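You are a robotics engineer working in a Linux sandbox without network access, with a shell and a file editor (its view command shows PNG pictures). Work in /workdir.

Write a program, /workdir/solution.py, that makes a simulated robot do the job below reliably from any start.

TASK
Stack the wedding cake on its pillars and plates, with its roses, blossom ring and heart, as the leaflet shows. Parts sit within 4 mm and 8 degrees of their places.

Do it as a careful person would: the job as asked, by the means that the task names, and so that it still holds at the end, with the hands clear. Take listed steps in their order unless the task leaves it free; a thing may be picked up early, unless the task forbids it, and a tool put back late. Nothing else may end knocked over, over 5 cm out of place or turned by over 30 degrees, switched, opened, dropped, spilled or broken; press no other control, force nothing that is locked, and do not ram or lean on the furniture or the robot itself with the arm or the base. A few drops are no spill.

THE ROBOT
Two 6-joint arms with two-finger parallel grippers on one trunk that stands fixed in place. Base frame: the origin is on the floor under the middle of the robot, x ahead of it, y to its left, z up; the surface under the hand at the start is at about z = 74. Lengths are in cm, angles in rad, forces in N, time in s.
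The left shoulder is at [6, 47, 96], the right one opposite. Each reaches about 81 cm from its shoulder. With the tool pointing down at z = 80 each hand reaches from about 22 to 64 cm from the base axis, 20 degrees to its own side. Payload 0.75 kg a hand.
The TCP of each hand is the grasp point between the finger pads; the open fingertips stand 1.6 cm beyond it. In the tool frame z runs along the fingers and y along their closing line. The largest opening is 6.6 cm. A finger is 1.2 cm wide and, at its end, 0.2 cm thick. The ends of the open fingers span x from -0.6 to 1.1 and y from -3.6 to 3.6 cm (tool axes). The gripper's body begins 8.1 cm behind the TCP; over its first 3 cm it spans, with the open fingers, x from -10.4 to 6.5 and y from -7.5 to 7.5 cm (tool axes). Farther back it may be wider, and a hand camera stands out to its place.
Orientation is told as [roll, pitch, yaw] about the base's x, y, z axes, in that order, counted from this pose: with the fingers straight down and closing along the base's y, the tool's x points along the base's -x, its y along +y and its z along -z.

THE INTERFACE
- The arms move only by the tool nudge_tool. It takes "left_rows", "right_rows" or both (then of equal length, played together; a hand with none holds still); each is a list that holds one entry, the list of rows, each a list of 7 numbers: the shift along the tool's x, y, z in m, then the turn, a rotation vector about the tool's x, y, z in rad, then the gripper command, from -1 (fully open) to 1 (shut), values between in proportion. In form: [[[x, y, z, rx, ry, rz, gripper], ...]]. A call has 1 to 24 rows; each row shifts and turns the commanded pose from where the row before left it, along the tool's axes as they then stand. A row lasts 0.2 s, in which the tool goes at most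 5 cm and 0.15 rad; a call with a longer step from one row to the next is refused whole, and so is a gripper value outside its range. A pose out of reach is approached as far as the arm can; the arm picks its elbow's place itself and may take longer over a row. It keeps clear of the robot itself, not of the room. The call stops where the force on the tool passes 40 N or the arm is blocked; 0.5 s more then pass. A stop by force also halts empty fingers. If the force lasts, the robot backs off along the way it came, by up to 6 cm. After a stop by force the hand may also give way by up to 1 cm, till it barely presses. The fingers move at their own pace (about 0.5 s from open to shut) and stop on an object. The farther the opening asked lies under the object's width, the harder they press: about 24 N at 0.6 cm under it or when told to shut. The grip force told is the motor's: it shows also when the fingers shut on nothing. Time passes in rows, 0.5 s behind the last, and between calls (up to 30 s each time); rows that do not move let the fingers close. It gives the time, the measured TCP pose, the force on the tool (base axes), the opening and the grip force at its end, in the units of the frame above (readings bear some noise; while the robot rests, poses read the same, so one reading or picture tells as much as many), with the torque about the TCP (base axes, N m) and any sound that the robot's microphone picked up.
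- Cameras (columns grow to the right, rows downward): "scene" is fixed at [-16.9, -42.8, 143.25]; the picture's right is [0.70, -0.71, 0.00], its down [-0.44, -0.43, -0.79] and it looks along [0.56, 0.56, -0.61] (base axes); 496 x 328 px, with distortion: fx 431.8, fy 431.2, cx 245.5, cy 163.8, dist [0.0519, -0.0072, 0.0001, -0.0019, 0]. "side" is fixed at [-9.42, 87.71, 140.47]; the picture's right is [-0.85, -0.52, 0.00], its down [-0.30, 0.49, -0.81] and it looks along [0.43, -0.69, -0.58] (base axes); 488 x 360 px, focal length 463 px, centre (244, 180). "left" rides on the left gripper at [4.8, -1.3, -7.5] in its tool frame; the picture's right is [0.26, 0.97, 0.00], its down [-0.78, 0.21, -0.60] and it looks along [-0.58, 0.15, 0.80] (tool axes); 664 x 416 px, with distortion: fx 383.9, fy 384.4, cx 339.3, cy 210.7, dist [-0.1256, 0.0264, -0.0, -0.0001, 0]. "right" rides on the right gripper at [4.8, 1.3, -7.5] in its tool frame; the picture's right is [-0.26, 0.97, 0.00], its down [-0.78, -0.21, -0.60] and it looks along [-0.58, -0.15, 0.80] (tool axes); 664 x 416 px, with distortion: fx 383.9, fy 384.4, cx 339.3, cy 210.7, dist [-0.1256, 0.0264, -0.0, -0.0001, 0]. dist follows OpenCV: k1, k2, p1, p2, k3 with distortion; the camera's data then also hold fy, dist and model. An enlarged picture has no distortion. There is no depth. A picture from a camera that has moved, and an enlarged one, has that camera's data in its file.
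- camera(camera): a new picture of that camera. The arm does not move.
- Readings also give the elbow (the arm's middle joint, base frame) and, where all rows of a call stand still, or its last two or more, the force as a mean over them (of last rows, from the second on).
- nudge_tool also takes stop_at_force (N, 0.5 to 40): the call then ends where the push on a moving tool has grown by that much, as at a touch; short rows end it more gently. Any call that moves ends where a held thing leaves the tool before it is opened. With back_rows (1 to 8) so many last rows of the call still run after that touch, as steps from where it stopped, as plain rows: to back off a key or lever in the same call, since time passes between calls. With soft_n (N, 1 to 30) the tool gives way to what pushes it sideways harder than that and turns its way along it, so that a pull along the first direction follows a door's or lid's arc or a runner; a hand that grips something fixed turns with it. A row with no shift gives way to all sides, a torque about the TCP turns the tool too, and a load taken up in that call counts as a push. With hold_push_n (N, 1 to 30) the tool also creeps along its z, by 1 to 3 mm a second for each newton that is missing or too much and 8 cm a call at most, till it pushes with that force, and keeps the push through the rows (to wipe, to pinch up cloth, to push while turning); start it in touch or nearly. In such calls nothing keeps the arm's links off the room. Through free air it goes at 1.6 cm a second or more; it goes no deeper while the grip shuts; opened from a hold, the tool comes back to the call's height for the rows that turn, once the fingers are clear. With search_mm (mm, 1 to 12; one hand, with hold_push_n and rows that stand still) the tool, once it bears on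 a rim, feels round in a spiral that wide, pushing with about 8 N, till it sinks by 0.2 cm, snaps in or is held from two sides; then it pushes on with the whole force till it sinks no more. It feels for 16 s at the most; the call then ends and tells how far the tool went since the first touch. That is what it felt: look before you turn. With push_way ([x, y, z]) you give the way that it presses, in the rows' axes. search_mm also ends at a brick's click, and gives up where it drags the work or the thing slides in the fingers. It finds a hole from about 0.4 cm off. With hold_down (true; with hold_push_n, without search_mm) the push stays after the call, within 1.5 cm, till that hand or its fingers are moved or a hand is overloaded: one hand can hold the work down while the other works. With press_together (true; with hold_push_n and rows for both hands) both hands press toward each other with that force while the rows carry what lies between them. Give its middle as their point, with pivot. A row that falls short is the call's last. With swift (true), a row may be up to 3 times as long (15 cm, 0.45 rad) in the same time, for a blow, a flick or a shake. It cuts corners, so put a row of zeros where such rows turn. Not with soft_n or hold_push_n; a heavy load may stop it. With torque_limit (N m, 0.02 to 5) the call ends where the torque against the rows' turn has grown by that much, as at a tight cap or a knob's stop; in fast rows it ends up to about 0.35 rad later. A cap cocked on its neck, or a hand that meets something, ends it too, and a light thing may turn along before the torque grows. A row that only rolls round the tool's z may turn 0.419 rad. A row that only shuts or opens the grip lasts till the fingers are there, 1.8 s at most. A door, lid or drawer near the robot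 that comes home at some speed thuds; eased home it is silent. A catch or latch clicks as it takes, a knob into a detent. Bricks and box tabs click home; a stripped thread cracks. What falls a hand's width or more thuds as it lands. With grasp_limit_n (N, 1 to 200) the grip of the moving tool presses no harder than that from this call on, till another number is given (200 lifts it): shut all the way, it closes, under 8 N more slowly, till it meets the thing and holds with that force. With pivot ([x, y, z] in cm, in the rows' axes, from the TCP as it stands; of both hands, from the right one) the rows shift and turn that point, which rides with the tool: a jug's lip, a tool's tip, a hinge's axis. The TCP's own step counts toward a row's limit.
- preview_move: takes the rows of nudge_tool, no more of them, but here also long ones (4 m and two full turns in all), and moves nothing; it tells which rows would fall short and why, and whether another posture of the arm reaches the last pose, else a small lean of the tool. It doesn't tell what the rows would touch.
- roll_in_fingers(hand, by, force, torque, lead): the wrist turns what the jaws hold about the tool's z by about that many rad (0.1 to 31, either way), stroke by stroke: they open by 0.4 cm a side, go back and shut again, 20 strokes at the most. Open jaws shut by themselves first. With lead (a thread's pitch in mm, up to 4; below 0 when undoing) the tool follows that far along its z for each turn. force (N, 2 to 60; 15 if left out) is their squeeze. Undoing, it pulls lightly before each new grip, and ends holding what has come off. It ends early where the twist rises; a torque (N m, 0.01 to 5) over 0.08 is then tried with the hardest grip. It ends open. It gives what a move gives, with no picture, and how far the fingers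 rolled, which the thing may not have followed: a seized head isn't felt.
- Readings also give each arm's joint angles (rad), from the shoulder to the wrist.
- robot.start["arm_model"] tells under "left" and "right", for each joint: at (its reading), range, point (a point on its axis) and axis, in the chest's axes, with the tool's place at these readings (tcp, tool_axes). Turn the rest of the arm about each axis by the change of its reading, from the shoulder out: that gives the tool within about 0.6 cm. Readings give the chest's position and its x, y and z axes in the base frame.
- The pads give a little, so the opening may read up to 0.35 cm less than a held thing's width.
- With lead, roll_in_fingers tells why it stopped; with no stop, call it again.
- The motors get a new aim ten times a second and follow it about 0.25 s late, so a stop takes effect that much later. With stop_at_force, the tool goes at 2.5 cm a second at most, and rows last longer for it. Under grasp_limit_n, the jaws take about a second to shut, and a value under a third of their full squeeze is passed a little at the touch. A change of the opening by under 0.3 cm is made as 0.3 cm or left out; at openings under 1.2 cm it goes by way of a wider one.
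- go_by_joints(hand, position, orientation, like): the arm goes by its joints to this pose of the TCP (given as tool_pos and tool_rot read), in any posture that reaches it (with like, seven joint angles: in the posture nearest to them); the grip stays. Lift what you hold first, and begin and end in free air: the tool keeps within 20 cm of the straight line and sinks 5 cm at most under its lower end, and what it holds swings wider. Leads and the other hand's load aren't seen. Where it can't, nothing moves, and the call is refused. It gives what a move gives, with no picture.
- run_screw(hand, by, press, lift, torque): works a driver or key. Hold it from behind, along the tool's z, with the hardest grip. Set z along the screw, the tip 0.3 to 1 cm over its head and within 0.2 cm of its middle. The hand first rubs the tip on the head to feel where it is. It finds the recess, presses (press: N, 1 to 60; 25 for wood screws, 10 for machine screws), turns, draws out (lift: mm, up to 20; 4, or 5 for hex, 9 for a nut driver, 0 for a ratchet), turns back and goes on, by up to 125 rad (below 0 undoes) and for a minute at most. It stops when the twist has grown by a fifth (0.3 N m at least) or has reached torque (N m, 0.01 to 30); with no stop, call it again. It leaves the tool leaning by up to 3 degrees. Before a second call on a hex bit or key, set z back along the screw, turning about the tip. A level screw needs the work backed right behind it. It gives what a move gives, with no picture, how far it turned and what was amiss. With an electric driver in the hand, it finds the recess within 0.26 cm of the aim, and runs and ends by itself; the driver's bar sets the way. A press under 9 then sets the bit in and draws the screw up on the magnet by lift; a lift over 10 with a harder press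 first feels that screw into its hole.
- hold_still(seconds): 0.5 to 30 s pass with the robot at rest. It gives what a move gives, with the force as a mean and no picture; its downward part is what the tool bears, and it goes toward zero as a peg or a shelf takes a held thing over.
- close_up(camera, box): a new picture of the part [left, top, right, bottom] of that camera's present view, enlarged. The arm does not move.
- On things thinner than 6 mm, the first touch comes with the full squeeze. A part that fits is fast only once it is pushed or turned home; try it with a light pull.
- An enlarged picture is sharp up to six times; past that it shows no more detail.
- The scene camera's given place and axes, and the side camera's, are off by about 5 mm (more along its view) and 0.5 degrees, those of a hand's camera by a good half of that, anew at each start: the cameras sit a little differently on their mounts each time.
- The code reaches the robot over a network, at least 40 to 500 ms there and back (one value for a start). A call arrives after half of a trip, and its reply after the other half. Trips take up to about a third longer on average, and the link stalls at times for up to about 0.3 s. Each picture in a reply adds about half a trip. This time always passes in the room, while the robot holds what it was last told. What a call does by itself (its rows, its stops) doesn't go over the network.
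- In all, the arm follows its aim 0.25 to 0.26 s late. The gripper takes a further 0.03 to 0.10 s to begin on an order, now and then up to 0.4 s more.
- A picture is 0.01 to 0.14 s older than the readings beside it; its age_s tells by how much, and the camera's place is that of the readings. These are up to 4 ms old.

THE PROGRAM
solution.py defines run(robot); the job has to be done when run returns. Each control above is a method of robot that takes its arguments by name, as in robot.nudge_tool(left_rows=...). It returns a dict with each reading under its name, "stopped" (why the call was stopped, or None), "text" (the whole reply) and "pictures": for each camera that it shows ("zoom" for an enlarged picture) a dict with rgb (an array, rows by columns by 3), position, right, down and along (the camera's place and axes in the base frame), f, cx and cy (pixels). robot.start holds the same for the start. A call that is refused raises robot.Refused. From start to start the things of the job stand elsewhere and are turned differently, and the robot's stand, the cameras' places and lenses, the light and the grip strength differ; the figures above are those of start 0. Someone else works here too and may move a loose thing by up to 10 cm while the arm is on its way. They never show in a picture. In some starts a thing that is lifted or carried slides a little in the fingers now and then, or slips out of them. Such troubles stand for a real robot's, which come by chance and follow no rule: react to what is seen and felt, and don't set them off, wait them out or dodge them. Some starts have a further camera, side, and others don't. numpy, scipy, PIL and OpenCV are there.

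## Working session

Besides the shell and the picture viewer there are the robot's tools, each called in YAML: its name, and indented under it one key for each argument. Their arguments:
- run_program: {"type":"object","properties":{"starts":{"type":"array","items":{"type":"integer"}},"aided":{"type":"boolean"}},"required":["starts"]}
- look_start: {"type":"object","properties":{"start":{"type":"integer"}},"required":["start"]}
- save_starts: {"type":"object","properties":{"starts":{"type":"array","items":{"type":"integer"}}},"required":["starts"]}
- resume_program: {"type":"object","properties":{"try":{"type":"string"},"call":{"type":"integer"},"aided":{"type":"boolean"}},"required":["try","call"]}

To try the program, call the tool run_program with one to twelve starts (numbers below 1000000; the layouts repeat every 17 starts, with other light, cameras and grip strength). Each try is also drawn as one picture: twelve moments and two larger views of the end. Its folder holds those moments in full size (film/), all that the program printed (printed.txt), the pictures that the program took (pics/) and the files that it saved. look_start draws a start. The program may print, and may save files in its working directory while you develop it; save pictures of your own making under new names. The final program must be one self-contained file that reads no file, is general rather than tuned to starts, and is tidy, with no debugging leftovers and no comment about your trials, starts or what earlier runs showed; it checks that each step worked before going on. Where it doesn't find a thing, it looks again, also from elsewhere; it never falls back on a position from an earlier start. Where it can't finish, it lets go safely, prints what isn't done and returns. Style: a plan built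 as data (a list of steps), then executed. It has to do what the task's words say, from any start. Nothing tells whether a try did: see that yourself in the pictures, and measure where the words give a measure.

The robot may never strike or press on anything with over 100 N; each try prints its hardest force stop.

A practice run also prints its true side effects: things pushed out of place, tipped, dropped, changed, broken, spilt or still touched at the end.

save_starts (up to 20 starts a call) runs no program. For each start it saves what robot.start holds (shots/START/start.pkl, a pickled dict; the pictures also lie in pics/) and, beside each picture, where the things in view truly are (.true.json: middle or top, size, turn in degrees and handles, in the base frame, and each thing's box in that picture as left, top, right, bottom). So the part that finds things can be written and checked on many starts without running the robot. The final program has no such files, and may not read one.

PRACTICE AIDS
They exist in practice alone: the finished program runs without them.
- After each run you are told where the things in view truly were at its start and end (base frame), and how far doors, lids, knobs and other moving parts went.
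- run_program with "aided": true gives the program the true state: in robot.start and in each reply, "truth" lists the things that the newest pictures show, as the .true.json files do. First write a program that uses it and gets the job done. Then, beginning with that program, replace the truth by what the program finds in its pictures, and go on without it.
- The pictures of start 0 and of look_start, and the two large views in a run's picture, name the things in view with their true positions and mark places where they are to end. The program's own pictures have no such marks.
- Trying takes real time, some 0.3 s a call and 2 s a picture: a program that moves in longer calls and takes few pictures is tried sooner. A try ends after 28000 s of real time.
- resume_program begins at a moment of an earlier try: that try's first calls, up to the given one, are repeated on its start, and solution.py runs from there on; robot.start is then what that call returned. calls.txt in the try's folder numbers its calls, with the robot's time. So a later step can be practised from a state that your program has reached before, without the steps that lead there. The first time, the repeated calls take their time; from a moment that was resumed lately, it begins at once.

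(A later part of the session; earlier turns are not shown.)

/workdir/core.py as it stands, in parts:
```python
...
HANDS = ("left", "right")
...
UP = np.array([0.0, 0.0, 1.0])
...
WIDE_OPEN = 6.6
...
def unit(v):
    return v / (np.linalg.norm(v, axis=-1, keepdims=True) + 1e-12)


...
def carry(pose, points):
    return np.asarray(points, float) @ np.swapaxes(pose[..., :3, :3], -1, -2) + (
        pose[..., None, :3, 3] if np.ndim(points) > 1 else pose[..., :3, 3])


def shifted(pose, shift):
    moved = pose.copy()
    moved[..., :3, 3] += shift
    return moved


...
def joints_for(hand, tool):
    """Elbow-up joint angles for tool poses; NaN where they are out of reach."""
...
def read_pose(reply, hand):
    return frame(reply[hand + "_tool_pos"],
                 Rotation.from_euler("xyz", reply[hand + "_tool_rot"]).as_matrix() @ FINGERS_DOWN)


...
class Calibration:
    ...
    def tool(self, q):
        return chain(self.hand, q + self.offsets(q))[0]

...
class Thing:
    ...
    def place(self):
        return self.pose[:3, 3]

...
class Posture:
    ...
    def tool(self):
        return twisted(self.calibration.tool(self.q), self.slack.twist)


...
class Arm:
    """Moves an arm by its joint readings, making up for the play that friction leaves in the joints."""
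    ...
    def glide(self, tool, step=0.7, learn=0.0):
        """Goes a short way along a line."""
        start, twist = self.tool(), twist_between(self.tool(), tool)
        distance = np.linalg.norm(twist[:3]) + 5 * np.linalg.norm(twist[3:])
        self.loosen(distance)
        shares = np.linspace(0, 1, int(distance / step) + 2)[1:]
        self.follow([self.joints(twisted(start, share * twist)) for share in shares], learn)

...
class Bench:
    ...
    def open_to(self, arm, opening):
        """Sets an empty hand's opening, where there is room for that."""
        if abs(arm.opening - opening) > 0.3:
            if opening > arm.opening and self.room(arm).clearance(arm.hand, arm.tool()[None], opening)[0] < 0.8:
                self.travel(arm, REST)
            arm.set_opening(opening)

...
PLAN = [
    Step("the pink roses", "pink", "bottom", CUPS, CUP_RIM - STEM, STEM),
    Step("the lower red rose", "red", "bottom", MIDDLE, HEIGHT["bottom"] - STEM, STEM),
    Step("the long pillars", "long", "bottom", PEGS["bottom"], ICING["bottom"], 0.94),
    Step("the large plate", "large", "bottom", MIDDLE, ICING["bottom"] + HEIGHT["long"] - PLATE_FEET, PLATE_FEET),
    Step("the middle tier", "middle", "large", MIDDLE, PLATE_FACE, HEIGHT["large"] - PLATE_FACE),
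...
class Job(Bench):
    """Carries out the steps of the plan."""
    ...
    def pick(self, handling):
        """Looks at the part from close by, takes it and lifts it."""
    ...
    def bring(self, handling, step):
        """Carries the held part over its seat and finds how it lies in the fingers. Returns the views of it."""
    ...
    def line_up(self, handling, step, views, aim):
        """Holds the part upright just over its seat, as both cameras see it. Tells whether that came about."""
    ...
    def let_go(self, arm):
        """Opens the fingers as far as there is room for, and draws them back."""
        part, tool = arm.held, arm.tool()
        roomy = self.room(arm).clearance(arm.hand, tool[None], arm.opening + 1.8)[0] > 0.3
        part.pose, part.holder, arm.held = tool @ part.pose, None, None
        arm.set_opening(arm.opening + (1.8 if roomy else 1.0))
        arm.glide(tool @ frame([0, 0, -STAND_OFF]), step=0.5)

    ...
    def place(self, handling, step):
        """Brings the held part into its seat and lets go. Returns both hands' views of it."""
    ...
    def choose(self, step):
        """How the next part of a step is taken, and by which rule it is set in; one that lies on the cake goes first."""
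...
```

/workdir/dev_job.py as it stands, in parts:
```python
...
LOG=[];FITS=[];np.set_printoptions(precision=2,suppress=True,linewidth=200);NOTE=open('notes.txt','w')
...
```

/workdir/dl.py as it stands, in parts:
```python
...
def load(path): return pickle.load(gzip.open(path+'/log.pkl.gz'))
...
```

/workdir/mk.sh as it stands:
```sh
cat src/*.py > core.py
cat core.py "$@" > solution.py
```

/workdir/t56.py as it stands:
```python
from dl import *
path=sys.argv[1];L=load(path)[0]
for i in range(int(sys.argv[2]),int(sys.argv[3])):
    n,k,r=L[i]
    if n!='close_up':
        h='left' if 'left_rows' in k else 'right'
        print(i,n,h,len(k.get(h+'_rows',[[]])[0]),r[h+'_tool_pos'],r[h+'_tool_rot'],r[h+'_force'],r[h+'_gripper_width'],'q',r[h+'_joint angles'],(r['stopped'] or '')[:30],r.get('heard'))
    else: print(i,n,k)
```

View /workdir/view/a.png

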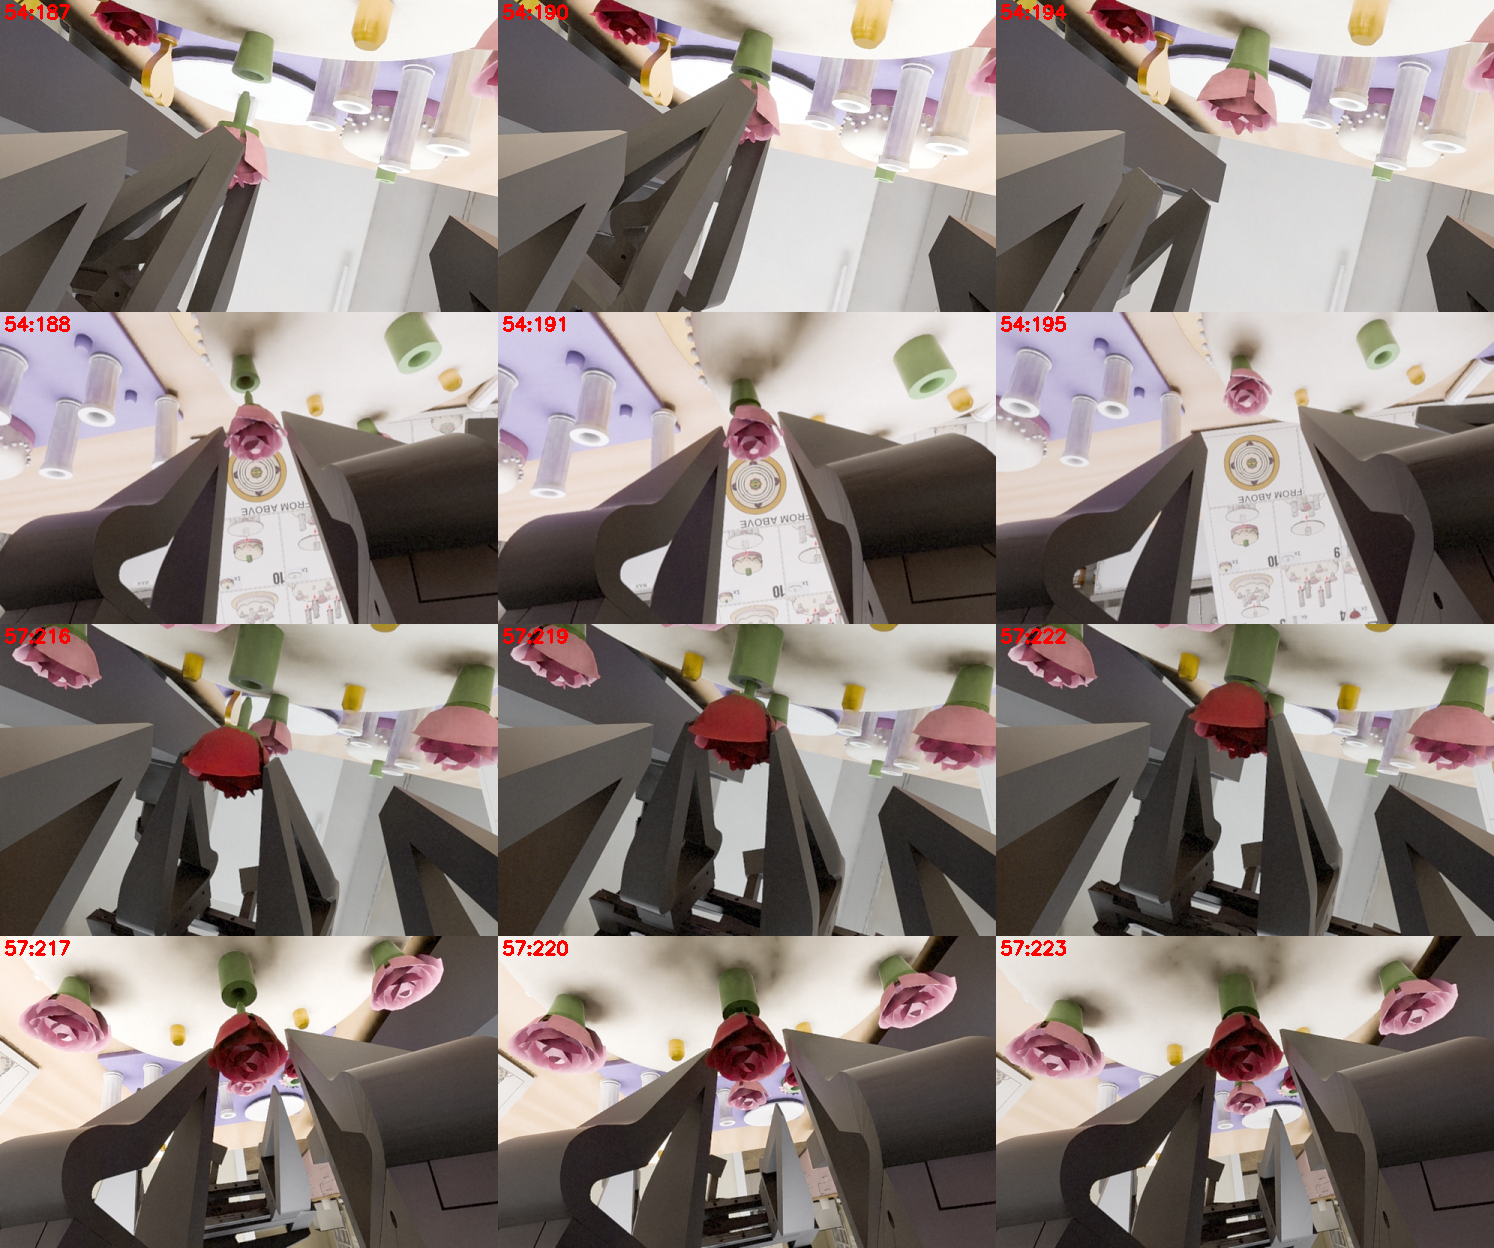

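```bash
cd /workdir; sed -n 1,112p src/c_shapes.py | cut -c1-150; cat dev_exp.py | head -30
```

```text
# ---------------------------------------------------------------- the parts, the room and the grippers

STEM = 1.14
PLATE_FEET, PLATE_FACE = 0.77, 1.06
HEIGHT = {"long": 6.2, "short": 4.6, "large": 3.4, "small": 3.4, "pink": 3.1, "red": 3.6, "ring": 1.3, "heart": 5.05,
          "bottom": 8.3, "middle": 6.4, "top": 5.8}
ICING = {"bottom": 6.51, "middle": 4.58, "top": 3.9}
CUPS, CUP_RIM = circle(7.23, 4), 7.7
PEGS = {"bottom": circle(5.25, 4, np.pi / 4), "middle": circle(3.85, 4, np.pi / 4)}
TRAY_HALF, TRAY_CUP_RIM = np.array([12.5, 13.0]), 0.8 + 1.2
TRAY_CUPS = {"left": np.array([[-8.3, -10.1], [-2.7, -10.1], [-2.7, -4.9]]),
             "right": np.array([[-8.3, 10.1], [-2.7, 10.1], [-2.7, 4.9], [-8.3, 4.9]])}
TRAY_PEGS = {hand: np.array([[x, -SIDE[hand] * y] for x in (2.5, 7.5) for y in (4.9, 10.1)]) for hand in HANDS}
LEAFLET_HALF = 22.2


def square(half):
    return oblong(-half, half, -half, half)


def peg(at, z, paint):
    return lathe([(0.42, z), (0.42, z + 0.65), (0.31, z + 0.94)], paint, at, 16, creases=[0])


def tier(kind, radius, base, ribbon, extras=(), marks=()):
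    top, count = ICING[kind], int(24 + 2 * radius)
    icing = [(radius, ribbon), (radius, top - 0.5), (radius - 0.04, top - 0.3), (radius - 0.15, top - 0.15),
             (radius - 0.3, top - 0.04), (radius - 0.5, top)]
    return Shape([lathe([(0.79, top), (0.79, HEIGHT[kind])], "green"),
                  lathe(icing, "white", count=count, weight=0.15, creases=[], step=0.6),
                  lathe([(radius + 0.25, base), (radius + 0.25, ribbon)], "pink", count=count, weight=0.3, step=0.6),
                  *(peg(at, top, "gold") for at in PEGS.get(kind, ())), *extras],
                 [mark(circle(0.38, 16), HEIGHT[kind], 1, "green"), *marks])


def pillar(length):
    return Shape([lathe([(0.99, 0), (0.99, 0.27)], "white", creases=[0]),
                  lathe([(0.99, length - 0.27), (0.99, length)], "white", creases=[1]),
                  lathe([(0.87, 0.27), (0.87, length - 0.27)], "white", creases=[], weight=0.5)],
                 [mark(circle(0.58, 16), 0, -1, "white"), mark(circle(0.58, 16), length, 1, "white")])


def plate(radius, feet):
    post = [ring_at(square(half), z) for half, z in ((0.71, PLATE_FACE), (0.71, 2.97), (0.51, 3.4))]
    return Shape([lathe([(radius, PLATE_FEET), (radius, PLATE_FACE)], "white", count=48, weight=0.3, step=0.5),
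                  Solid(post, "white"),
                  *(lathe([(0.19, 0), (0.42, 0.29), (0.42, PLATE_FEET)], "white", at, 16, creases=[]) for at in feet)])


def stem(paint):
    return lathe([(0.1, 0), (0.2, 0.32), (0.2, STEM)], paint, count=12, creases=[], weight=2, step=0.1)


def rose(paint, bloom):
    return Shape([stem("green"), lathe([(0.66, STEM), (0.66, STEM + 0.3)], "green", creases=[0]),
                  lathe(bloom, paint, creases=[], weight=0.2)])


def heart():
    angles = np.linspace(-0.75, 2.6, 12)
    x, z = np.vstack([[0, 1.5], np.c_[0.95 + 1.15 * np.cos(angles), 3.9 + 1.15 * np.sin(angles)]]).T
    lobes = []
    for side in (1, -1):
        lobe = Solid([np.c_[side * x, np.full(len(x), side * y), z] for y in (0.29, -0.29)], "gold", weight=0.6)
        lobe.edges = lobe.edges[side * lobe.edges[:, 0] > 0.1]
        lobes.append(lobe)
    return Shape([stem("gold"), lathe([(0.67, STEM), (0.67, STEM + 0.23)], "gold", creases=[]), *lobes])


def tray(hand):
    x, y = TRAY_HALF
    return Shape([block(-x, x, -y, y, 0, 0.8, "purple", step=0.7, creases=[1], weight=0.5),
                  *(lathe([(0.67, 0.8), (0.67, TRAY_CUP_RIM)], "purple", at, 12, weight=0) for at in TRAY_CUPS[hand]),
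                  *(lathe([(0.42, 0.8), (0.42, 1.74)], "purple", at, 8, weight=0) for at in TRAY_PEGS[hand])])


def finger(side):
    """One finger in the tool frame, with the jaws shut."""
    def mirrored(*rings):
        return (np.array(rings) * [1, side, 1])[:, ::side]

    root = ring_at(np.array([[-2.18, 0.55], [1.53, 0.55], [1.89, 2.6], [-2.28, 2.6]]), -3.9)
    blade = Solid(mirrored(root, ring_at(oblong(-0.19, 0.81, 0.01, 0.14), 1.6)), "dark", step=0.15)
    blade.edges[:, 12] = 0
    blade.edges = blade.edges[blade.edges[:, 2] > -2.2]
    x, z = (circle(1.2, 12) + [1.45, -5.15]).T
    knuckle = mirrored(*(np.c_[x, np.full(12, y), z] for y in (2.65, 0.74)))
    heel = mirrored(ring_at(oblong(-3.0, 1.6, 0.8, 2.8), -8.1), ring_at(oblong(-2.3, 1.6, 0.55, 2.7), -3.9))
    return Shape([blade, Solid(knuckle, "dark", weight=0), Solid(heel, "dark", weight=0)])


def blocks(*sizes):
    """A shape that only takes up room and hides things."""
    return Shape([block(*size, "dark", weight=0, step=100) for size in sizes])


TIER_HOLE = mark(square(0.74), 0, -1, "white", 3)
SHAPES = {
    "bottom": tier("bottom", 8.8, 1.0, 2.02,
                   [lathe([(11.2, 0), (11.2, 1.0)], "gold", count=48, weight=0.3, step=0.8),
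                    *(lathe([(0.67, ICING["bottom"]), (0.67, CUP_RIM)], "green", at) for at in CUPS)],
                   [mark(circle(0.39, 16) + at, CUP_RIM, 1, "green") for at in CUPS]),
    "middle": tier("middle", 5.97, 0, 1.09, marks=[TIER_HOLE]),
    "top": tier("top", 3.9, 0, 1.0, marks=[TIER_HOLE]),
    "long": pillar(HEIGHT["long"]),
    "short": pillar(HEIGHT["short"]),
    "large": plate(7.18, PEGS["bottom"]),
    "small": plate(5.15, PEGS["middle"]),
    "pink": rose("pink", [(0.68, 1.34), (1.09, 1.9), (1.33, 2.69), (0.7, 3.0)]),
    "red": rose("red", [(0.79, 1.34), (1.35, 2.07), (1.58, 2.98), (0.85, 3.5)]),

import pickle
def run(robot):
    B=Bench(robot);out=[]
    cmd={h:read_pose(robot.start,h) for h in HANDS}
    def go(h,qs,rests,tag):
        rows=[]
        for q in qs:
            p=chain(h,q)[0];rows+=B.arms[h].rows_between(cmd[h],p);cmd[h]=p
        rows+=[[0]*6+[-1]]*rests
        rows=np.array(rows,float).tolist()
        for s in range(0,len(rows),24): r=robot.nudge_tool(**{h+'_rows':[rows[s:s+24]]})
        out.append((tag,h,joints_for(h,cmd[h]),joints_for(h,read_pose(r,h)),np.array(r[h+'_joint angles']),r['t']))
    for h,place,head,tilt in (('left',[40,18,99],-0.7,0.5),('right',[37,8,99],1.05,0.73)):
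        q0=joints_for(h,cmd[h]);q=joints_for(h,frame(place,tool_turn(head,tilt)))
        go(h,q0+np.linspace(0,1,12)[1:,None]*(q-q0),2,'go')
        for n,c in((3,10),(1,10),(12,6)):
            for _ in range(c): go(h,[],n,'rest%d'%n)
        for j,st,n in((0,.15,5),(1,.3,9),(2,.3,6),(3,.3,4),(4,.3,4),(5,.3,3)):
            for s in [1]*n+[-1]*2*n+[1]*n:
                q=q+np.eye(6)[j]*np.radians(st*s);go(h,[q],2,'j%d'%j)
        T=chain(h,q)[0]
        for rep in range(12):
            go(h,[joints_for(h,shifted(T,z*UP)) for z in (0.8,1.6,1.6,1.1,0.7,0.4,0.15,0)],2,'again')
        go(h,q+np.linspace(0,1,12)[1:,None]*(B.arms[h].rest()-q),2,'go')
    pickle.dump(out,open('exp.pkl','wb'))
```

```bash
cd /workdir; cat > dev_rose.py <<'EOF'

# ---- rose strength test
_so=Arm.set_opening;FORCE=[15]
def so(s,o,force=200): _so(s,o,FORCE[0] if o==0 else force)
Arm.set_opening=so
def ex(J,plan):
    x,y=J.cake.place[:2];mode='squeeze' if y>12 else 'abuse15' if y<7 else 'abuse7'
    n=0
    for step in (PLAN[0],)*4+(PLAN[1],):
        FORCE[0]={'squeeze':[17,19,21,200,200][n],'abuse15':15,'abuse7':7}[mode];n+=1
        h,way=J.choose(step);J.open_to(h.arm.other,WIDE_OPEN);P=h.part.place.copy();J.pick(h);arm=h.arm
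        F=LOG[-1][2][arm.hand+'_gripper_force'];v=J.bring(h,step);J.line_up(h,step,v,0);w=arm.opening
        seat=J.seat(step,h.spot);down=seat[2,3]-carry(arm.tool(),h.part.place)[2];t=arm.tool()
        if mode=='squeeze': arm.glide(shifted(t,(down+0.5)*UP),step=0.25)
        else:
            side=unit(t[:3,1]*[1,1,0]);arm.glide(shifted(t,(down+0.4)*UP),step=0.25)
            arm.glide(shifted(t,(down-[0.5,0,0,0.3,0.3][n-1])*UP+[0,0.25,0.5,-0.3,0.3][n-1]*side),step=0.25)
        print(mode,step.kind,P.round(0),'F',F,'w',w,arm.opening,LOG[-1][2][arm.hand+'_force'])
        J.let_go(arm);h.part.seat=step,h.spot;h.part.pose=seat
Job.execute=ex
EOF
cat dev_job.py dev_rose.py > /tmp/dev_both.py; sh mk.sh /tmp/dev_both.py
```

```text
(no output)
```

run_program:
  starts: [51,53,54,58,57]
  aided: true

```text
start 51: the program ran to its end; ended at 385 s after 156 calls; force stops 0; side effects: wd rose1 broken; wd rose3 broken; picture: runs/025_start51/film.png
truly, at the start (base frame, cm): bottom cake tier middle [37.1, 14.5, 78.1], turned -87.0 degrees; pink sugar rose middle [35.8, 31.8, 76.4], turned -88.0 degrees; pink sugar rose middle [35.6, -1.3, 76.4], turned -90.0 degrees; pink sugar rose middle [35.6, 37.0, 76.4], turned -88.0 degrees; pink sugar rose middle [35.6, -6.5, 76.4], turned -90.0 degrees; red sugar rose middle [30.2, 31.5, 76.6], turned -88.0 degrees; long pillar middle [46.0, 32.1, 77.9], turned -88.0 degrees; long pillar middle [48.4, -0.2, 77.9], turned 175.0 degrees; long pillar middle [46.3, 40.7, 77.9], turned 49.0 degrees; long pillar middle [47.2, -8.6, 77.9], turned 80.0 degrees; large separator plate middle [33.2, -17.1, 76.5], turned -90.0 degrees; middle cake tier middle [47.0, 53.5, 78.0], turned -52.0 degrees; red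 sugar rose middle [30.0, -1.3, 76.6], turned -90.0 degrees; short pillar middle [41.0, 32.0, 77.1], turned -88.0 degrees; short pillar middle [40.8, -1.3, 77.1], turned -90.0 degrees; short pillar middle [40.8, 37.2, 77.1], turned -88.0 degrees
truly, at the end (base frame, cm): bottom cake tier middle [37.1, 14.5, 78.1], turned -87.0 degrees; pink sugar rose middle [44.3, 14.9, 82.1], turned -103.0 degrees; pink sugar rose middle [35.6, -1.4, 76.4], turned -95.0 degrees; pink sugar rose middle [36.7, 21.7, 82.1], turned -103.0 degrees; pink sugar rose middle [37.5, 7.4, 82.1], turned -106.0 degrees; red sugar rose middle [30.3, 31.5, 76.6], turned -88.0 degrees; long pillar middle [46.1, 32.1, 77.9], turned -88.0 degrees; long pillar middle [48.4, -0.3, 77.9], turned 176.0 degrees; long pillar middle [46.3, 40.7, 77.9], turned 49.0 degrees; long pillar middle [47.2, -8.7, 77.9], turned 80.0 degrees; large separator plate middle [33.2, -17.2, 76.5], turned -90.0 degrees; middle cake tier middle [47.0, 53.5, 78.0], turned -52.0 degrees; red sugar rose middle [30.0, -1.4, 76.6], turned -90.0 degrees; short pillar middle [41.1, 31.9, 77.1], turned -88.0 degrees; short pillar middle [40.8, -1.4, 77.1], turned -90.0 degrees; short pillar middle [40.9, 37.1, 77.1], turned -88.0 degrees
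squeeze pink [35. 32. 75.] F 14.8 w 2.65 2.65 [1.2, -2.1, 5.2]
squeeze pink [35. 37. 75.] F 16.4 w 2.51 2.51 [-1.0, -2.5, 6.9]
squeeze pink [36. -6. 75.] F 17.2 w 2.19 2.19 [1.9, 3.3, 5.6]
Stopped, as a part (pink) is not where it should be. Not done: the pink roses, the lower red rose, the long pillars, the large plate, the middle tier, the upper red rose, the short pillars, the small plate, the top tier, the blossom ring, the heart
stacked 3 240 s cpu 40 MB 256 pics 47

start 53: the program ran to its end; ended at 765 s after 295 calls; force stops 0; side effects: none; picture: runs/025_start53/film.png
truly, at the start (base frame, cm): bottom cake tier middle [36.7, 5.1, 78.1], turned -91.0 degrees; pink sugar rose middle [52.0, 21.5, 75.0], turned 179.0 degrees; pink sugar rose middle [35.6, -11.3, 76.4], turned -90.0 degrees; pink sugar rose middle [35.8, 26.8, 76.4], turned -90.0 degrees; pink sugar rose middle [35.6, -16.5, 76.4], turned -90.0 degrees; red sugar rose middle [30.2, 21.5, 76.6], turned -90.0 degrees; long pillar middle [46.0, 21.6, 77.9], turned -90.0 degrees; long pillar middle [44.5, -10.6, 77.9], turned 173.0 degrees; long pillar middle [46.0, 26.8, 77.9], turned -90.0 degrees; long pillar middle [45.3, -14.5, 77.9], turned -97.0 degrees; large separator plate middle [33.2, -27.1, 76.5], turned -90.0 degrees; middle cake tier middle [46.2, 38.1, 78.0], turned 168.0 degrees; red sugar rose middle [30.0, -11.3, 76.6], turned -90.0 degrees; short pillar middle [41.0, 21.6, 77.1], turned -90.0 degrees; short pillar middle [40.8, -11.3, 77.1], turned -90.0 degrees; short pillar middle [41.0, 25.3, 77.1], turned -117.0 degrees
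truly, at the end (base frame, cm): bottom cake tier middle [33.8, 6.1, 78.1], turned -91.0 degrees; pink sugar rose middle [34.0, 13.3, 82.1], turned 41.0 degrees; pink sugar rose middle [41.0, 5.9, 82.1], turned -29.0 degrees; pink sugar rose middle [26.7, 6.3, 82.1], turned -120.0 degrees; pink sugar rose middle [33.7, -1.1, 82.1], turned -73.0 degrees; red sugar rose middle [30.2, 21.5, 76.6], turned -90.0 degrees; long pillar middle [46.0, 21.6, 77.9], turned -90.0 degrees; long pillar middle [44.5, -10.7, 77.9], turned 173.0 degrees; long pillar middle [46.0, 26.8, 77.9], turned -90.0 degrees; long pillar middle [45.3, -14.5, 77.9], turned -97.0 degrees; large separator plate middle [33.2, -27.1, 76.5], turned -90.0 degrees; middle cake tier middle [46.2, 38.1, 78.0], turned 168.0 degrees; red sugar rose middle [33.8, 6.1, 82.9], turned -43.0 degrees; short pillar middle [41.0, 21.6, 77.1], turned -90.0 degrees; short pillar middle [40.8, -11.3, 77.1], turned -90.0 degrees; short pillar middle [41.0, 25.3, 77.1], turned -117.0 degrees
RESURVEY the bottom tier has been moved
abuse15 pink [ 36. -11.  75.] F 12.3 w 2.66 2.66 [0.1, 3.8, 10.6]
abuse15 pink [36. 27. 75.] F 12.4 w 2.62 2.62 [1.1, -6.0, 4.3]
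abuse15 pink [ 36. -16.  75.] F 12.4 w 2.59 2.58 [-7.2, -20.9, 4.5]
abuse15 pink [51. 21. 74.] F 12.3 w 2.66 2.66 [3.4, -1.3, 4.7]
abuse15 red [ 30. -11.  75.] F 12.0 w 3.26 3.26 [-8.2, -20.2, 6.7]
stacked 5 398 s cpu 48 MB 227 pics 86

start 54: the program ran to its end; ended at 564 s after 208 calls; force stops 0; side effects: none; picture: runs/025_start54/film.png
truly, at the start (base frame, cm): bottom cake tier middle [34.7, 10.6, 78.1], turned -89.0 degrees; pink sugar rose middle [30.6, 26.3, 76.4], turned -90.0 degrees; pink sugar rose middle [30.6, -6.3, 76.4], turned -90.0 degrees; pink sugar rose middle [30.6, 31.5, 76.4], turned -90.0 degrees; pink sugar rose middle [30.6, -11.5, 76.4], turned -90.0 degrees; red sugar rose middle [25.0, 26.3, 76.6], turned -90.0 degrees; long pillar middle [40.8, 26.3, 77.9], turned -90.0 degrees; long pillar middle [42.6, -4.1, 77.9], turned 5.0 degrees; long pillar middle [48.6, 26.8, 74.9], turned -90.0 degrees; long pillar middle [40.8, -11.5, 77.9], turned -90.0 degrees; large separator plate middle [28.2, -22.1, 76.5], turned -90.0 degrees; middle cake tier middle [45.4, 47.9, 78.0], turned -129.0 degrees; red sugar rose middle [25.0, -6.3, 76.6], turned -90.0 degrees; short pillar middle [35.8, 26.3, 77.1], turned -90.0 degrees; short pillar middle [37.7, -6.2, 77.1], turned -163.0 degrees; short pillar middle [33.9, 35.6, 77.1], turned -16.0 degrees
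truly, at the end (base frame, cm): bottom cake tier middle [34.7, 10.6, 78.1], turned -89.0 degrees; pink sugar rose middle [41.9, 10.7, 82.1], turned -104.0 degrees; pink sugar rose middle [27.5, 10.5, 82.1], turned -61.0 degrees; pink sugar rose middle [34.6, 17.8, 82.1], turned -105.0 degrees; pink sugar rose middle [34.8, 3.4, 82.1], turned -72.0 degrees; red sugar rose middle [25.0, 26.3, 76.6], turned -90.0 degrees; long pillar middle [40.8, 26.3, 77.9], turned -90.0 degrees; long pillar middle [42.7, -4.1, 77.9], turned 4.0 degrees; long pillar middle [48.6, 26.8, 74.9], turned -90.0 degrees; long pillar middle [40.8, -11.5, 77.9], turned -90.0 degrees; large separator plate middle [28.2, -22.0, 76.5], turned -90.0 degrees; middle cake tier middle [45.4, 47.9, 78.0], turned -129.0 degrees; red sugar rose middle [34.7, 10.5, 82.9], turned -90.0 degrees; short pillar middle [35.8, 26.3, 77.1], turned -90.0 degrees; short pillar middle [37.8, -6.2, 77.1], turned -163.0 degrees; short pillar middle [33.9, 35.6, 77.1], turned -16.0 degrees
abuse7 pink [31. 26. 75.] F 5.1 w 2.75 2.75 [1.0, -2.5, 8.5]
abuse7 pink [31. 32. 75.] F 5.3 w 2.75 2.73 [0.4, -3.5, 6.4]
abuse7 pink [31. -6. 75.] F 6.8 w 2.7 2.7 [-3.7, -24.4, 3.5]
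abuse7 pink [ 31. -11.  75.] F 6.7 w 2.73 2.73 [1.3, 5.0, 4.0]
abuse7 red [25. -6. 75.] F 8.2 w 3.29 3.29 [5.4, 3.8, 5.1]
stacked 5 344 s cpu 44 MB 252 pics 58

start 58: the program ran to its end; ended at 593 s after 236 calls; force stops 0; side effects: none; picture: runs/025_start58/film.png
truly, at the start (base frame, cm): bottom cake tier middle [34.3, 5.0, 78.1], turned -90.0 degrees; pink sugar rose middle [36.1, 31.0, 76.4], turned 172.0 degrees; pink sugar rose middle [40.7, -9.2, 76.4], turned 6.0 degrees; pink sugar rose middle [30.6, 26.5, 76.4], turned -90.0 degrees; pink sugar rose middle [30.6, -16.5, 76.4], turned -90.0 degrees; red sugar rose middle [26.2, 20.0, 76.6], turned -106.0 degrees; long pillar middle [43.4, 21.4, 77.9], turned 127.0 degrees; long pillar middle [45.2, -9.5, 77.9], turned 163.0 degrees; long pillar middle [40.7, 29.5, 77.9], turned 179.0 degrees; long pillar middle [40.8, -16.5, 77.9], turned -90.0 degrees; large separator plate middle [28.2, -27.1, 76.5], turned -90.0 degrees; middle cake tier middle [41.6, 45.3, 78.0], turned -62.0 degrees; red sugar rose middle [25.0, -11.3, 76.6], turned -90.0 degrees; short pillar middle [35.8, 21.3, 77.1], turned -90.0 degrees; short pillar middle [35.8, -11.3, 77.1], turned -90.0 degrees; short pillar middle [34.4, 25.2, 77.1], turned -106.0 degrees
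truly, at the end (base frame, cm): bottom cake tier middle [34.3, 4.9, 78.1], turned -90.0 degrees; pink sugar rose middle [34.3, 12.2, 82.1], turned 142.0 degrees; pink sugar rose middle [34.3, -2.3, 82.1], turned 21.0 degrees; pink sugar rose middle [41.5, 4.9, 82.1], turned -113.0 degrees; pink sugar rose middle [27.1, 5.0, 82.1], turned -60.0 degrees; red sugar rose middle [26.2, 19.9, 76.6], turned -106.0 degrees; long pillar middle [43.4, 21.3, 77.9], turned 127.0 degrees; long pillar middle [45.1, -9.5, 77.9], turned 163.0 degrees; long pillar middle [40.7, 29.4, 77.9], turned 179.0 degrees; long pillar middle [40.7, -16.5, 77.9], turned -90.0 degrees; large separator plate middle [28.2, -27.2, 76.5], turned -90.0 degrees; middle cake tier middle [41.6, 45.3, 78.0], turned -62.0 degrees; red sugar rose middle [34.2, 4.9, 82.9], turned -107.0 degrees; short pillar middle [35.8, 21.2, 77.1], turned -90.0 degrees; short pillar middle [35.7, -11.4, 77.1], turned -90.0 degrees; short pillar middle [34.4, 25.1, 77.1], turned -106.0 degrees
abuse15 pink [30. 27. 75.] F 13.7 w 2.5 2.51 [-0.9, -1.6, 13.6]
abuse15 pink [ 30. -16.  75.] F 12.9 w 2.57 2.57 [-2.2, -13.4, 4.0]
abuse15 pink [36. 31. 75.] F 12.9 w 2.57 2.5 [7.8, -15.4, -4.6]
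abuse15 pink [40. -9. 75.] F 13.1 w 2.57 2.57 [1.4, 5.0, 4.8]
abuse15 red [ 25. -11.  75.] F 13.1 w 3.03 3.02 [2.1, 3.0, 1.1]
stacked 5 371 s cpu 48 MB 225 pics 62

start 57: the program ran to its end; ended at 542 s after 218 calls; force stops 0; side effects: none; picture: runs/025_start57/film.png
truly, at the start (base frame, cm): bottom cake tier middle [31.3, 10.5, 78.1], turned -90.0 degrees; pink sugar rose middle [30.6, 26.3, 76.4], turned -90.0 degrees; pink sugar rose middle [30.6, -6.3, 76.4], turned -90.0 degrees; pink sugar rose middle [28.9, 33.1, 76.4], turned 176.0 degrees; pink sugar rose middle [30.6, -11.5, 76.4], turned -90.0 degrees; red sugar rose middle [25.0, 26.3, 76.6], turned -90.0 degrees; long pillar middle [40.8, 26.3, 77.9], turned -90.0 degrees; long pillar middle [40.8, -6.3, 77.9], turned -90.0 degrees; long pillar middle [45.3, 26.8, 77.9], turned 35.0 degrees; long pillar middle [40.8, -11.5, 77.9], turned -90.0 degrees; large separator plate middle [28.2, -22.1, 76.5], turned -90.0 degrees; middle cake tier middle [44.5, 44.6, 78.0], turned -44.0 degrees; red sugar rose middle [25.0, -6.3, 76.6], turned -90.0 degrees; short pillar middle [37.4, 33.1, 77.1], turned 123.0 degrees; short pillar middle [35.8, -6.3, 77.1], turned -90.0 degrees; short pillar middle [33.6, 32.7, 77.1], turned 139.0 degrees
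truly, at the end (base frame, cm): bottom cake tier middle [31.3, 10.5, 78.1], turned -90.0 degrees; pink sugar rose middle [38.5, 10.6, 82.1], turned -105.0 degrees; pink sugar rose middle [24.1, 10.6, 82.1], turned -76.0 degrees; pink sugar rose middle [31.3, 17.8, 82.1], turned 152.0 degrees; pink sugar rose middle [31.3, 3.4, 82.1], turned -92.0 degrees; red sugar rose middle [25.0, 26.2, 76.6], turned -90.0 degrees; long pillar middle [40.8, 26.3, 77.9], turned -90.0 degrees; long pillar middle [40.8, -6.3, 77.9], turned -90.0 degrees; long pillar middle [45.3, 26.8, 77.9], turned 36.0 degrees; long pillar middle [40.8, -11.5, 77.9], turned -90.0 degrees; large separator plate middle [28.2, -22.1, 76.5], turned -90.0 degrees; middle cake tier middle [44.5, 44.6, 78.0], turned -44.0 degrees; red sugar rose middle [31.2, 10.5, 82.9], turned -90.0 degrees; short pillar middle [37.4, 33.0, 77.1], turned 123.0 degrees; short pillar middle [35.9, -6.3, 77.1], turned -90.0 degrees; short pillar middle [33.6, 32.6, 77.1], turned 139.0 degrees
abuse7 pink [31. -7. 75.] F 6.6 w 2.66 2.65 [0.4, 2.4, 7.5]
abuse7 pink [32. 26. 75.] F 6.3 w 2.64 2.63 [0.8, -3.8, 4.5]
abuse7 pink [ 31. -12.  75.] F 4.0 w 2.75 2.68 [15.7, 18.5, -4.0]
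abuse7 pink [30. 32. 75.] F 3.7 w 2.75 2.69 [-5.7, 12.9, 6.7]
abuse7 red [25. -7. 75.] F 5.9 w 3.32 3.32 [4.5, 4.4, 2.9]
stacked 5 344 s cpu 51 MB 256 pics 63
```

```bash
cd /workdir; for a in 53:655:705 57:630:700 55:540:600 59:405:445; do IFS=: read s x y <<< $a; echo == $s; grep -v "glide\|settle" runs/024_start$s/notes.txt | cut -c1-170 | awk -v x=$x -v y=$y '$1>=x && $1<=y' | grep -v "fit#.*zzz" | sed 's/slack.*//' ; done
```

```text
== 53
656   shut 3.73
668    fit#128 3 top 0.63/29 rin 0.73/17 moved [-1.08  0.39  0.48 -0.22 -2.09 -0.02] 
668    fit#129 3 top 0.64/29 rin 0.73/16 moved [ 0.09 -0.01 -0.1  -0.03  0.11  0.07] 
668   regain 0.73 slid [-0.77  0.36  0.27] [-0.31 -2.    0.05]
673    fit#130 3 top 0.61/28 rin 0.65/18 moved [ 0.29 -0.17 -0.4   0.19  0.41 -0.57] 
673    observe 0.65 [-1.25 -0.17 24.46 -0.47  0.42  0.  ]
677    fit#131 3 top 0.62/27 rin 0.67/17 moved [-0.11  0.03  0.15 -0.07 -0.04 -0.37] 
677    observe 0.67 [ 0.16 -0.48 23.89 -0.05 -0.02 -0.  ]
680    fit#132 2 top 0.55/10 rin 0.52/4 moved [ 0.48  0.08 -1.22 -0.65 -0.93  0.28] 
680    observe 0.52 [ 0.46  0.23  8.31  1.2  -0.75 -0.  ]
683    fit#133 2 top 0.65/17 rin 0.40/4 moved [ 0.46 -0.11 -1.03 -0.79  0.38  0.07] 
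683    observe 0.40 [ 0.59  0.52  0.79  1.56 -0.26 -0.  ]
687    fit#134 2 top 0.65/18 rin 0.26/5 moved [-0.63 -0.58  0.23  0.58  0.37  0.26] 
687 TROUBLE a part (ring) is not where it should be [ 36.51   5.15 100.48]  ['execute', 'advance', 'check']
691 ON CAKE
== 57
641    fit#116 3 sma 0.77/18 mid 0.51/6 top 0.65/39 moved [ 2.92  0.07 -4.6   2.14  0.77  2.03] 
641    fit#117 3 sma 0.77/18 mid 0.51/6 top 0.65/39 moved [ 0.24  0.22 -0.39 -0.05  0.01  0.07] 
641   regain 0.65 slid [ 2.65  0.42 -4.53] [2.42 0.78 2.47]
648    fit#118 3 sma 0.73/18 mid 0.52/5 top 0.65/40 moved [-0.66  0.19  0.98  0.03 -0.2   0.38] 
648    observe 0.65 [ 0.62  1.12 29.1   0.19  0.06 -0.15]
651    fit#119 3 sma 0.74/18 mid 0.54/5 top 0.66/40 moved [-0.08  0.01  0.18 -0.01  0.06  0.03] 
651    observe 0.66 [-0.26  0.11 28.13 -0.19 -0.1   0.09]
654    fit#120 2 sma 0.66/6 mid 0.52/5 top 0.56/20 moved [ 0.33 -0.33 -0.71  0.7  -0.3   0.4 ] 
654    observe 0.56 [ 0.04 -1.1  15.11 -0.05 -0.53 -0.48]
657    fit#121 2 sma 0.65/4 mid 0.54/5 top 0.58/21 moved [ 0.19 -0.1  -0.29 -0.18  0.08 -0.35] 
657    observe 0.58 [-0.27 -0.89  2.52  0.02 -0.58  0.17]
661    fit#122 2 sma 0.65/4 mid 0.56/5 top 0.72/24 moved [-0.04  0.97 -2.89  1.15 -0.15  0.26] 
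661   CHECK True 0.72 [-0.41 -0.45 -0.43  1.2  -0.76  0.2 ]
662 PICK ring left [25.07 31.64 74.83] lean 2 tilt 0  spot 0 gap 1.6
665    fit#123 1 rin 0.11/12 moved [ 6.71 -7.35  0.03  0.03  0.02 -0.06] 
665 TROUBLE a part (ring) is not where it should be [25.07 31.64 74.83]  ['execute', 'advance', 'pick']
685    fit#124 7 bot 0.43/143 lef 0.72/135 lar 0.41/6 moved [0. 0. 0. 0. 0. 0.] 
685 FOUND [('short', array([29.33,  7.18, 91.6 ]), 0), ('ring', array([28.98, 29.26, 74.82]), 2)] missing []
685 PICK ring left [28.98 29.26 74.82] lean 2 tilt 0  spot 0 gap 1.6
688    fit#125 1 rin 0.80/12 moved [ 0.29 -0.29 -0.04 -0.01  0.01 -0.4 ] 
693   shut 3.78
== 55
540   shut 1.72
549    fit#102 3 mid 0.69/37 sho 0.75/38 moved [-0.1   0.11  0.33 -0.24 -0.02  0.04] 
549    fit#103 3 lar 0.34/3 mid 0.68/37 sho 0.75/38 moved [-0.01 -0.   -0.   -0.05 -0.02 -0.08] 
549   regain 0.75 slid [-0.08 -0.02  0.32] [-0.24 -0.02  0.03]
553    fit#104 3 mid 0.68/37 sho 0.74/39 moved [-0.02 -0.04 -0.07  0.17 -0.16  0.14] 
553    observe 0.74 [ 0.17  0.72 14.91 -0.05  0.01  0.  ]
556    fit#105 2 mid 0.62/12 sho 0.73/30 moved [-0.21  0.01  0.16  0.26 -0.25  0.46] 
556    observe 0.73 [-0.14 -0.12  0.69 -0.37  0.13  0.  ]
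560    fit#106 2 mid 0.52/14 sho 0.76/36 moved [ 0.07  0.28 -0.25  0.58 -0.23 -0.92] 
560   CHECK True 0.77 [-0.26  0.12  0.49  0.2  -0.1   0.  ]
560 PICK small left [25.49 42.68 74.82] lean 0 tilt 15  spot 0 gap 1.6
564    fit#107 1 sma 0.07/17 moved [-9.18  3.61  0.16 -0.04  0.1   0.92] 
564 TROUBLE a part (small) is not where it should be [25.49 42.68 74.82]  ['execute', 'advance', 'pick']
588    fit#108 7 bot 0.47/63 lef 0.87/126 rig 0.50/10 rin 0.69/76 moved [ 0.08  0.27 -0.25  0.58 -0.24 -0.77] 
588 FOUND [('pink', array([33.02, 16.94, 80.55]), 2), ('small', array([31.59, 39.31, 74.84]), 0)] missing []
588 PICK small left [31.59 39.31 74.84] lean 0 tilt 30  spot 0 gap 1.6
591    fit#109 1 sma 0.72/18 moved [-0.4   0.08 -0.02 -0.08 -0.06 -0.63] 
596   shut 1.29
== 59
408   shut 1.5
419    fit#65 3 bot 0.40/40 lar 0.77/44 mid 0.43/37 moved [-0.07 -0.44 -0.55 -0.09 -0.39 -1.43] 
419    fit#66 3 bot 0.39/39 lar 0.77/44 mid 0.71/36 moved [-0.4   0.58  0.68 -0.53 -0.08  0.1 ] 
419   regain 0.71 slid [-0.24  0.16  0.24] [ -3.73  -0.4  -13.51]
427    fit#67 3 bot 0.44/38 lar 0.81/42 mid 0.67/51 moved [ 0.12  0.15  0.05 -0.36  0.19 -0.3 ] 
427    fit#68 3 bot 0.44/38 lar 0.81/42 mid 0.67/51 moved [ 0.02 -0.   -0.01 -0.03 -0.01 -0.02] 
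427   regain 0.67 slid [-0.06 -0.11  0.09] [-0.36  0.19 -0.31]
428 STOP stopped in row 8 (left hand): the force on the tool passed its limit at 40 N (the readings are from after the stop); the commanded pose is now the measured one N
430 BACKED OUT left
430 SET DOWN
438 TROUBLE a part (middle) is not where it should be [48.28 30.88 75.09]  ['execute', 'recover', 'set_down']
```

```bash
cd /workdir; cat > t62.py <<'EOF'
from dl import *
import glob
D=[]
for path in sorted(glob.glob('runs/02[0234]_*')):
    try: L=load(path)[0]
    except: continue
    held={h:0 for h in HANDS};lo=9
    for n,k,r in L:
        for h in HANDS:
            if h+'_rows' in k:
                q=joints_for(h,read_pose(r,h));F=np.linalg.norm(r[h+'_force']);D.append((q[2],F,r[h+'_gripper_force']>3,q[4],bool(r['stopped'])))
                if r['stopped']: print(path,h,q,F)
D=np.array(D)
for a in np.arange(0.5,1.4,0.1):
    m=(D[:,0]>=a)&(D[:,0]<a+0.1);print('%.1f'%a,m.sum(),'held',int(D[m,2].sum()),np.percentile(D[m,1],[50,90,99,100]))
for a in np.arange(0.2,0.8,0.1):
    m=(D[:,3]>=a)&(D[:,3]<a+0.1);print('wrist %.1f'%a,m.sum(),np.percentile(D[m,1],[50,90,99,100]))
EOF
python t62.py; cat t16.py; python t56.py runs/024_start59 418 432
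```

```text
runs/020_start29 left [-0.24  0.51  2.    0.85  0.37 -0.25] 14.465476141489432
runs/020_start29 left [-0.22  0.5   2.05  1.03  0.27 -0.48] 8.290355842785036
runs/020_start29 left [-0.16  0.49  2.14  2.11  0.13 -1.69] 7.192357054540604
runs/020_start32 left [ 0.04  0.45  1.72  0.31  1.   -1.39] 3.1400636936215163
runs/023_start42 left [ 0.92  0.79  0.66 -0.06  1.48  0.41] 12.017487258158422
runs/024_start59 left [ 0.87  0.78  0.7   0.08  1.43 -0.14] 5.415717865620402
0.5 86 held 8 [29.89 34.68 35.75 35.84]
0.6 266 held 40 [27.3  32.81 35.7  36.23]
0.7 645 held 199 [25.37 32.03 35.55 37.72]
0.8 695 held 231 [24.84 29.59 33.72 35.65]
0.9 1265 held 464 [21.35 27.04 30.06 32.77]
1.0 1434 held 463 [15.96 24.61 27.55 31.92]
1.1 1516 held 471 [17.24 23.35 26.14 27.35]
1.2 1766 held 558 [13.99 21.52 24.32 26.09]
1.3 1644 held 413 [12.33 20.05 22.36 25.28]
wrist 0.2 66 [13.93 21.01 24.51 25.88]
wrist 0.3 90 [ 9.52 19.24 24.75 29.23]
wrist 0.4 220 [11.63 22.11 26.67 28.07]
wrist 0.5 846 [11.43 18.64 25.06 27.67]
wrist 0.6 1550 [10.77 17.85 25.77 31.92]
wrist 0.7 1916 [ 9.79 17.61 25.63 33.37]
wrist 0.8 2243 [ 9.79 19.38 27.66 33.62]
from dl import *
for s in map(int,sys.argv[1:]):
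    things,V,T=pickle.load(open(f'/tmp/p{s}.pkl','rb'));B=Bench(Replay(f'runs/013_start{s}'));B.things=things;B.cake=things[0];B.unknown=[];B.edge=table_edge(V,things);o=[];t0=time.time()
    for h in HANDS: B.arms[h].calibration=V[0].postures[h].calibration
    sup={'bottom':B.cake}
    for st in PLAN:
        seats={k:sup[st.support].pose@frame([*p,st.height]) for k,p in enumerate(st.spots)}
        if st.kind=='heart': seats[0]=seats[0]@standing((0,0,0),np.pi/2)
        while seats:
            parts=[t for t in things if t.kind==st.kind and t.seat is None];H=choose_handling(B,st,parts,seats,1)
            if H is None and st.kind=='heart': H=choose_handling(B,replace(st,any_turn=True),parts,seats,1);o+=['ANYTURN']*bool(H)
            H=H or choose_handling(B,st,parts,{},1)
            if H is None: o.append(f'!!{st.kind}NONE{parts[0].place.round().tolist()}');p=parts[0];k=list(seats)[0]
            else:
                p,k=H.part,H.spot or 0;o+=['RELAY w%.1f'%H.width]*(H.spot is None);g=H.grasp;o.append('%s%s%d%s%s'%(st.kind[:3],H.arm.hand[0].upper(),round(np.degrees(np.arccos(min(1,-g[2,2])))),'^' if g[2,0]>0.01 else '','n' if H.gap<1 else ''))
            if H and (os.environ.get('PARK') or H.spot is None):
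                a=H.arm;old=p.pose;p.pose=inverse(H.grasp);p.holder=a.hand;a.held=p;a.opening=H.width;t1=time.time();on=onward_test(B,replace(st,any_turn=st.kind=='heart'),seats.values());T=parking(B,a,on)
                o.append('[%s %.1fs]'%(None if T is None else ((T@p.pose)[:3,3].round().astype(int).tolist(),round(lean_of(T@p.pose)*57),bool(on((T@p.pose)[None])[0])),time.time()-t1));p.holder=a.held=None;a.opening=6.6
            p.pose=seats.pop(k);p.seat=1;sup[st.kind]=p
    print(s,B.cake.place[:2].round(),'%.0fs'%(time.time()-t0),' '.join(o))
418 close_up {'camera': 'left', 'box': [0, 0, 664, 416]}
419 nudge_tool left 9 [43.35, 0.37, 97.69] [-0.033, -0.244, -0.984] [-21.6, 24.5, -10.1] 1.36 q [0.876, 0.777, 0.0, 0.667, 0.061, 1.459, -0.113]  None
420 nudge_tool right 24 [25.72, -8.04, 94.88] [-0.314, -0.487, 0.148] [-2.6, -15.6, -1.8] 6.6 q [1.346, 0.379, 0.0, 1.532, -0.562, 1.408, 1.419]  None
421 nudge_tool right 14 [30.05, 2.35, 90.24] [0.044, -0.946, -0.281] [-4.3, -18.4, 2.7] 6.6 q [1.415, 0.798, 0.0, 1.141, -0.96, 1.414, 1.943]  None
422 close_up {'camera': 'right', 'box': [76, 0, 664, 368]}
423 nudge_tool right 24 [25.26, -7.09, 88.91] [0.724, -0.054, 0.634] [9.9, 10.5, -4.7] 6.6 q [0.827, 0.335, 0.0, 1.902, 0.925, 0.935, -0.415]  None
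424 nudge_tool right 12 [38.0, -11.54, 89.66] [0.935, -0.642, 0.23] [-3.1, 0.6, 4.1] 6.6 q [0.564, 0.325, 0.0, 2.14, 1.826, 0.73, -1.559]  None
425 close_up {'camera': 'right', 'box': [64, 0, 664, 376]}
426 close_up {'camera': 'left', 'box': [0, 0, 664, 416]}
427 nudge_tool left 8 [43.38, 0.38, 96.3] [-0.051, -0.236, -0.997] [-3.1, 3.6, -2.6] 1.36 q [0.869, 0.782, 0.0, 0.702, 0.08, 1.431, -0.136] stopped in row 8 (left hand):  None
428 hold_still right 0 [38.01, -11.55, 89.63] [0.937, -0.64, 0.231] [-3.2, -1.5, 0.6] 6.6 q [0.562, 0.326, 0.0, 2.138, 1.824, 0.731, -1.557]  None
429 nudge_tool left 7 [43.39, 0.37, 99.83] [-0.051, -0.241, -0.998] [-21.6, 25.9, -11.8] 1.36 q [0.869, 0.822, 0.0, 0.508, 0.08, 1.581, -0.126]  None
430 nudge_tool left 24 [47.65, 31.18, 88.05] [-0.035, -0.227, 0.599] [3.2, -0.6, 4.4] 1.36 q [0.442, 0.335, 0.0, 1.754, -0.222, 0.92, 1.159]  None
431 nudge_tool left 4 [47.74, 31.19, 85.84] [-0.033, -0.229, 0.606] [2.3, -2.3, 5.5] 1.36 q [0.443, 0.375, 0.0, 1.775, -0.239, 0.86, 1.187]  None
```

```bash
cd /workdir; ls /tmp/p*.pkl | tr '\n' ' '; grep "PICK middle\|PICK top" runs/024_start59/notes.txt; cat > t63.py <<'EOF'
from dl import *
import glob
# least elbow angle while holding, by part
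for path in sorted(glob.glob('runs/02[24]_*')):
    L=load(path)[0];N=[l.split() for l in open(path+'/notes.txt')];P=[(int(l[0]),l[2],l[3]) for l in N if len(l)>3 and l[1]=='PICK'];o=[]
    for (a,kind,h),(b,*_) in zip(P,P[1:]+[(len(L),)]):
        E=[(L[i][2][h+'_joint angles'][3],np.linalg.norm(L[i][2][h+'_force'])) for i in range(a,b) if h+'_rows' in L[i][1] and L[i][2][h+'_gripper_force']>3]
        if E and min(E)[0]<0.78: o.append('%s%s %.2f/%d'%(kind,h[0].upper(),min(E)[0],max(f for _,f in E)))
    print(path[5:],int(path[-2:])%17,o)
EOF
python t63.py
```

```text
/tmp/p1.pkl /tmp/p10.pkl /tmp/p12.pkl /tmp/p13.pkl /tmp/p15.pkl /tmp/p16.pkl /tmp/p4.pkl /tmp/p5.pkl /tmp/p6.pkl /tmp/p9.pkl 400 PICK middle left [52.75 39.79 74.8 ] lean 0 tilt 15  spot 0 gap 1.6
456 PICK middle left [48.5  30.73 74.84] lean 0 tilt 30  spot 0 gap 1.6
711 PICK top right [ 51.25 -30.47  74.64] lean 0 tilt 30  spot 0 gap 1.6
022_start34 0 ['largeR 0.72/33', 'topL 0.75/24']
022_start35 1 ['largeR 0.69/29']
022_start36 2 ['ringL 0.52/34']
022_start37 3 []
022_start38 4 []
022_start42 8 []
022_start46 12 []
022_start48 14 []
024_start51 0 ['largeR 0.73/28', 'shortR 0.70/35']
024_start52 1 ['largeR 0.75/29']
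024_start53 2 ['ringL 0.76/30']
024_start54 3 []
024_start55 4 []
024_start56 5 []
024_start57 6 []
024_start58 7 ['largeR 0.69/34', 'ringL 0.72/29']
024_start59 8 ['middleL 0.51/35', 'ringL 0.74/35']
024_start60 9 ['largeR 0.70/32']
```

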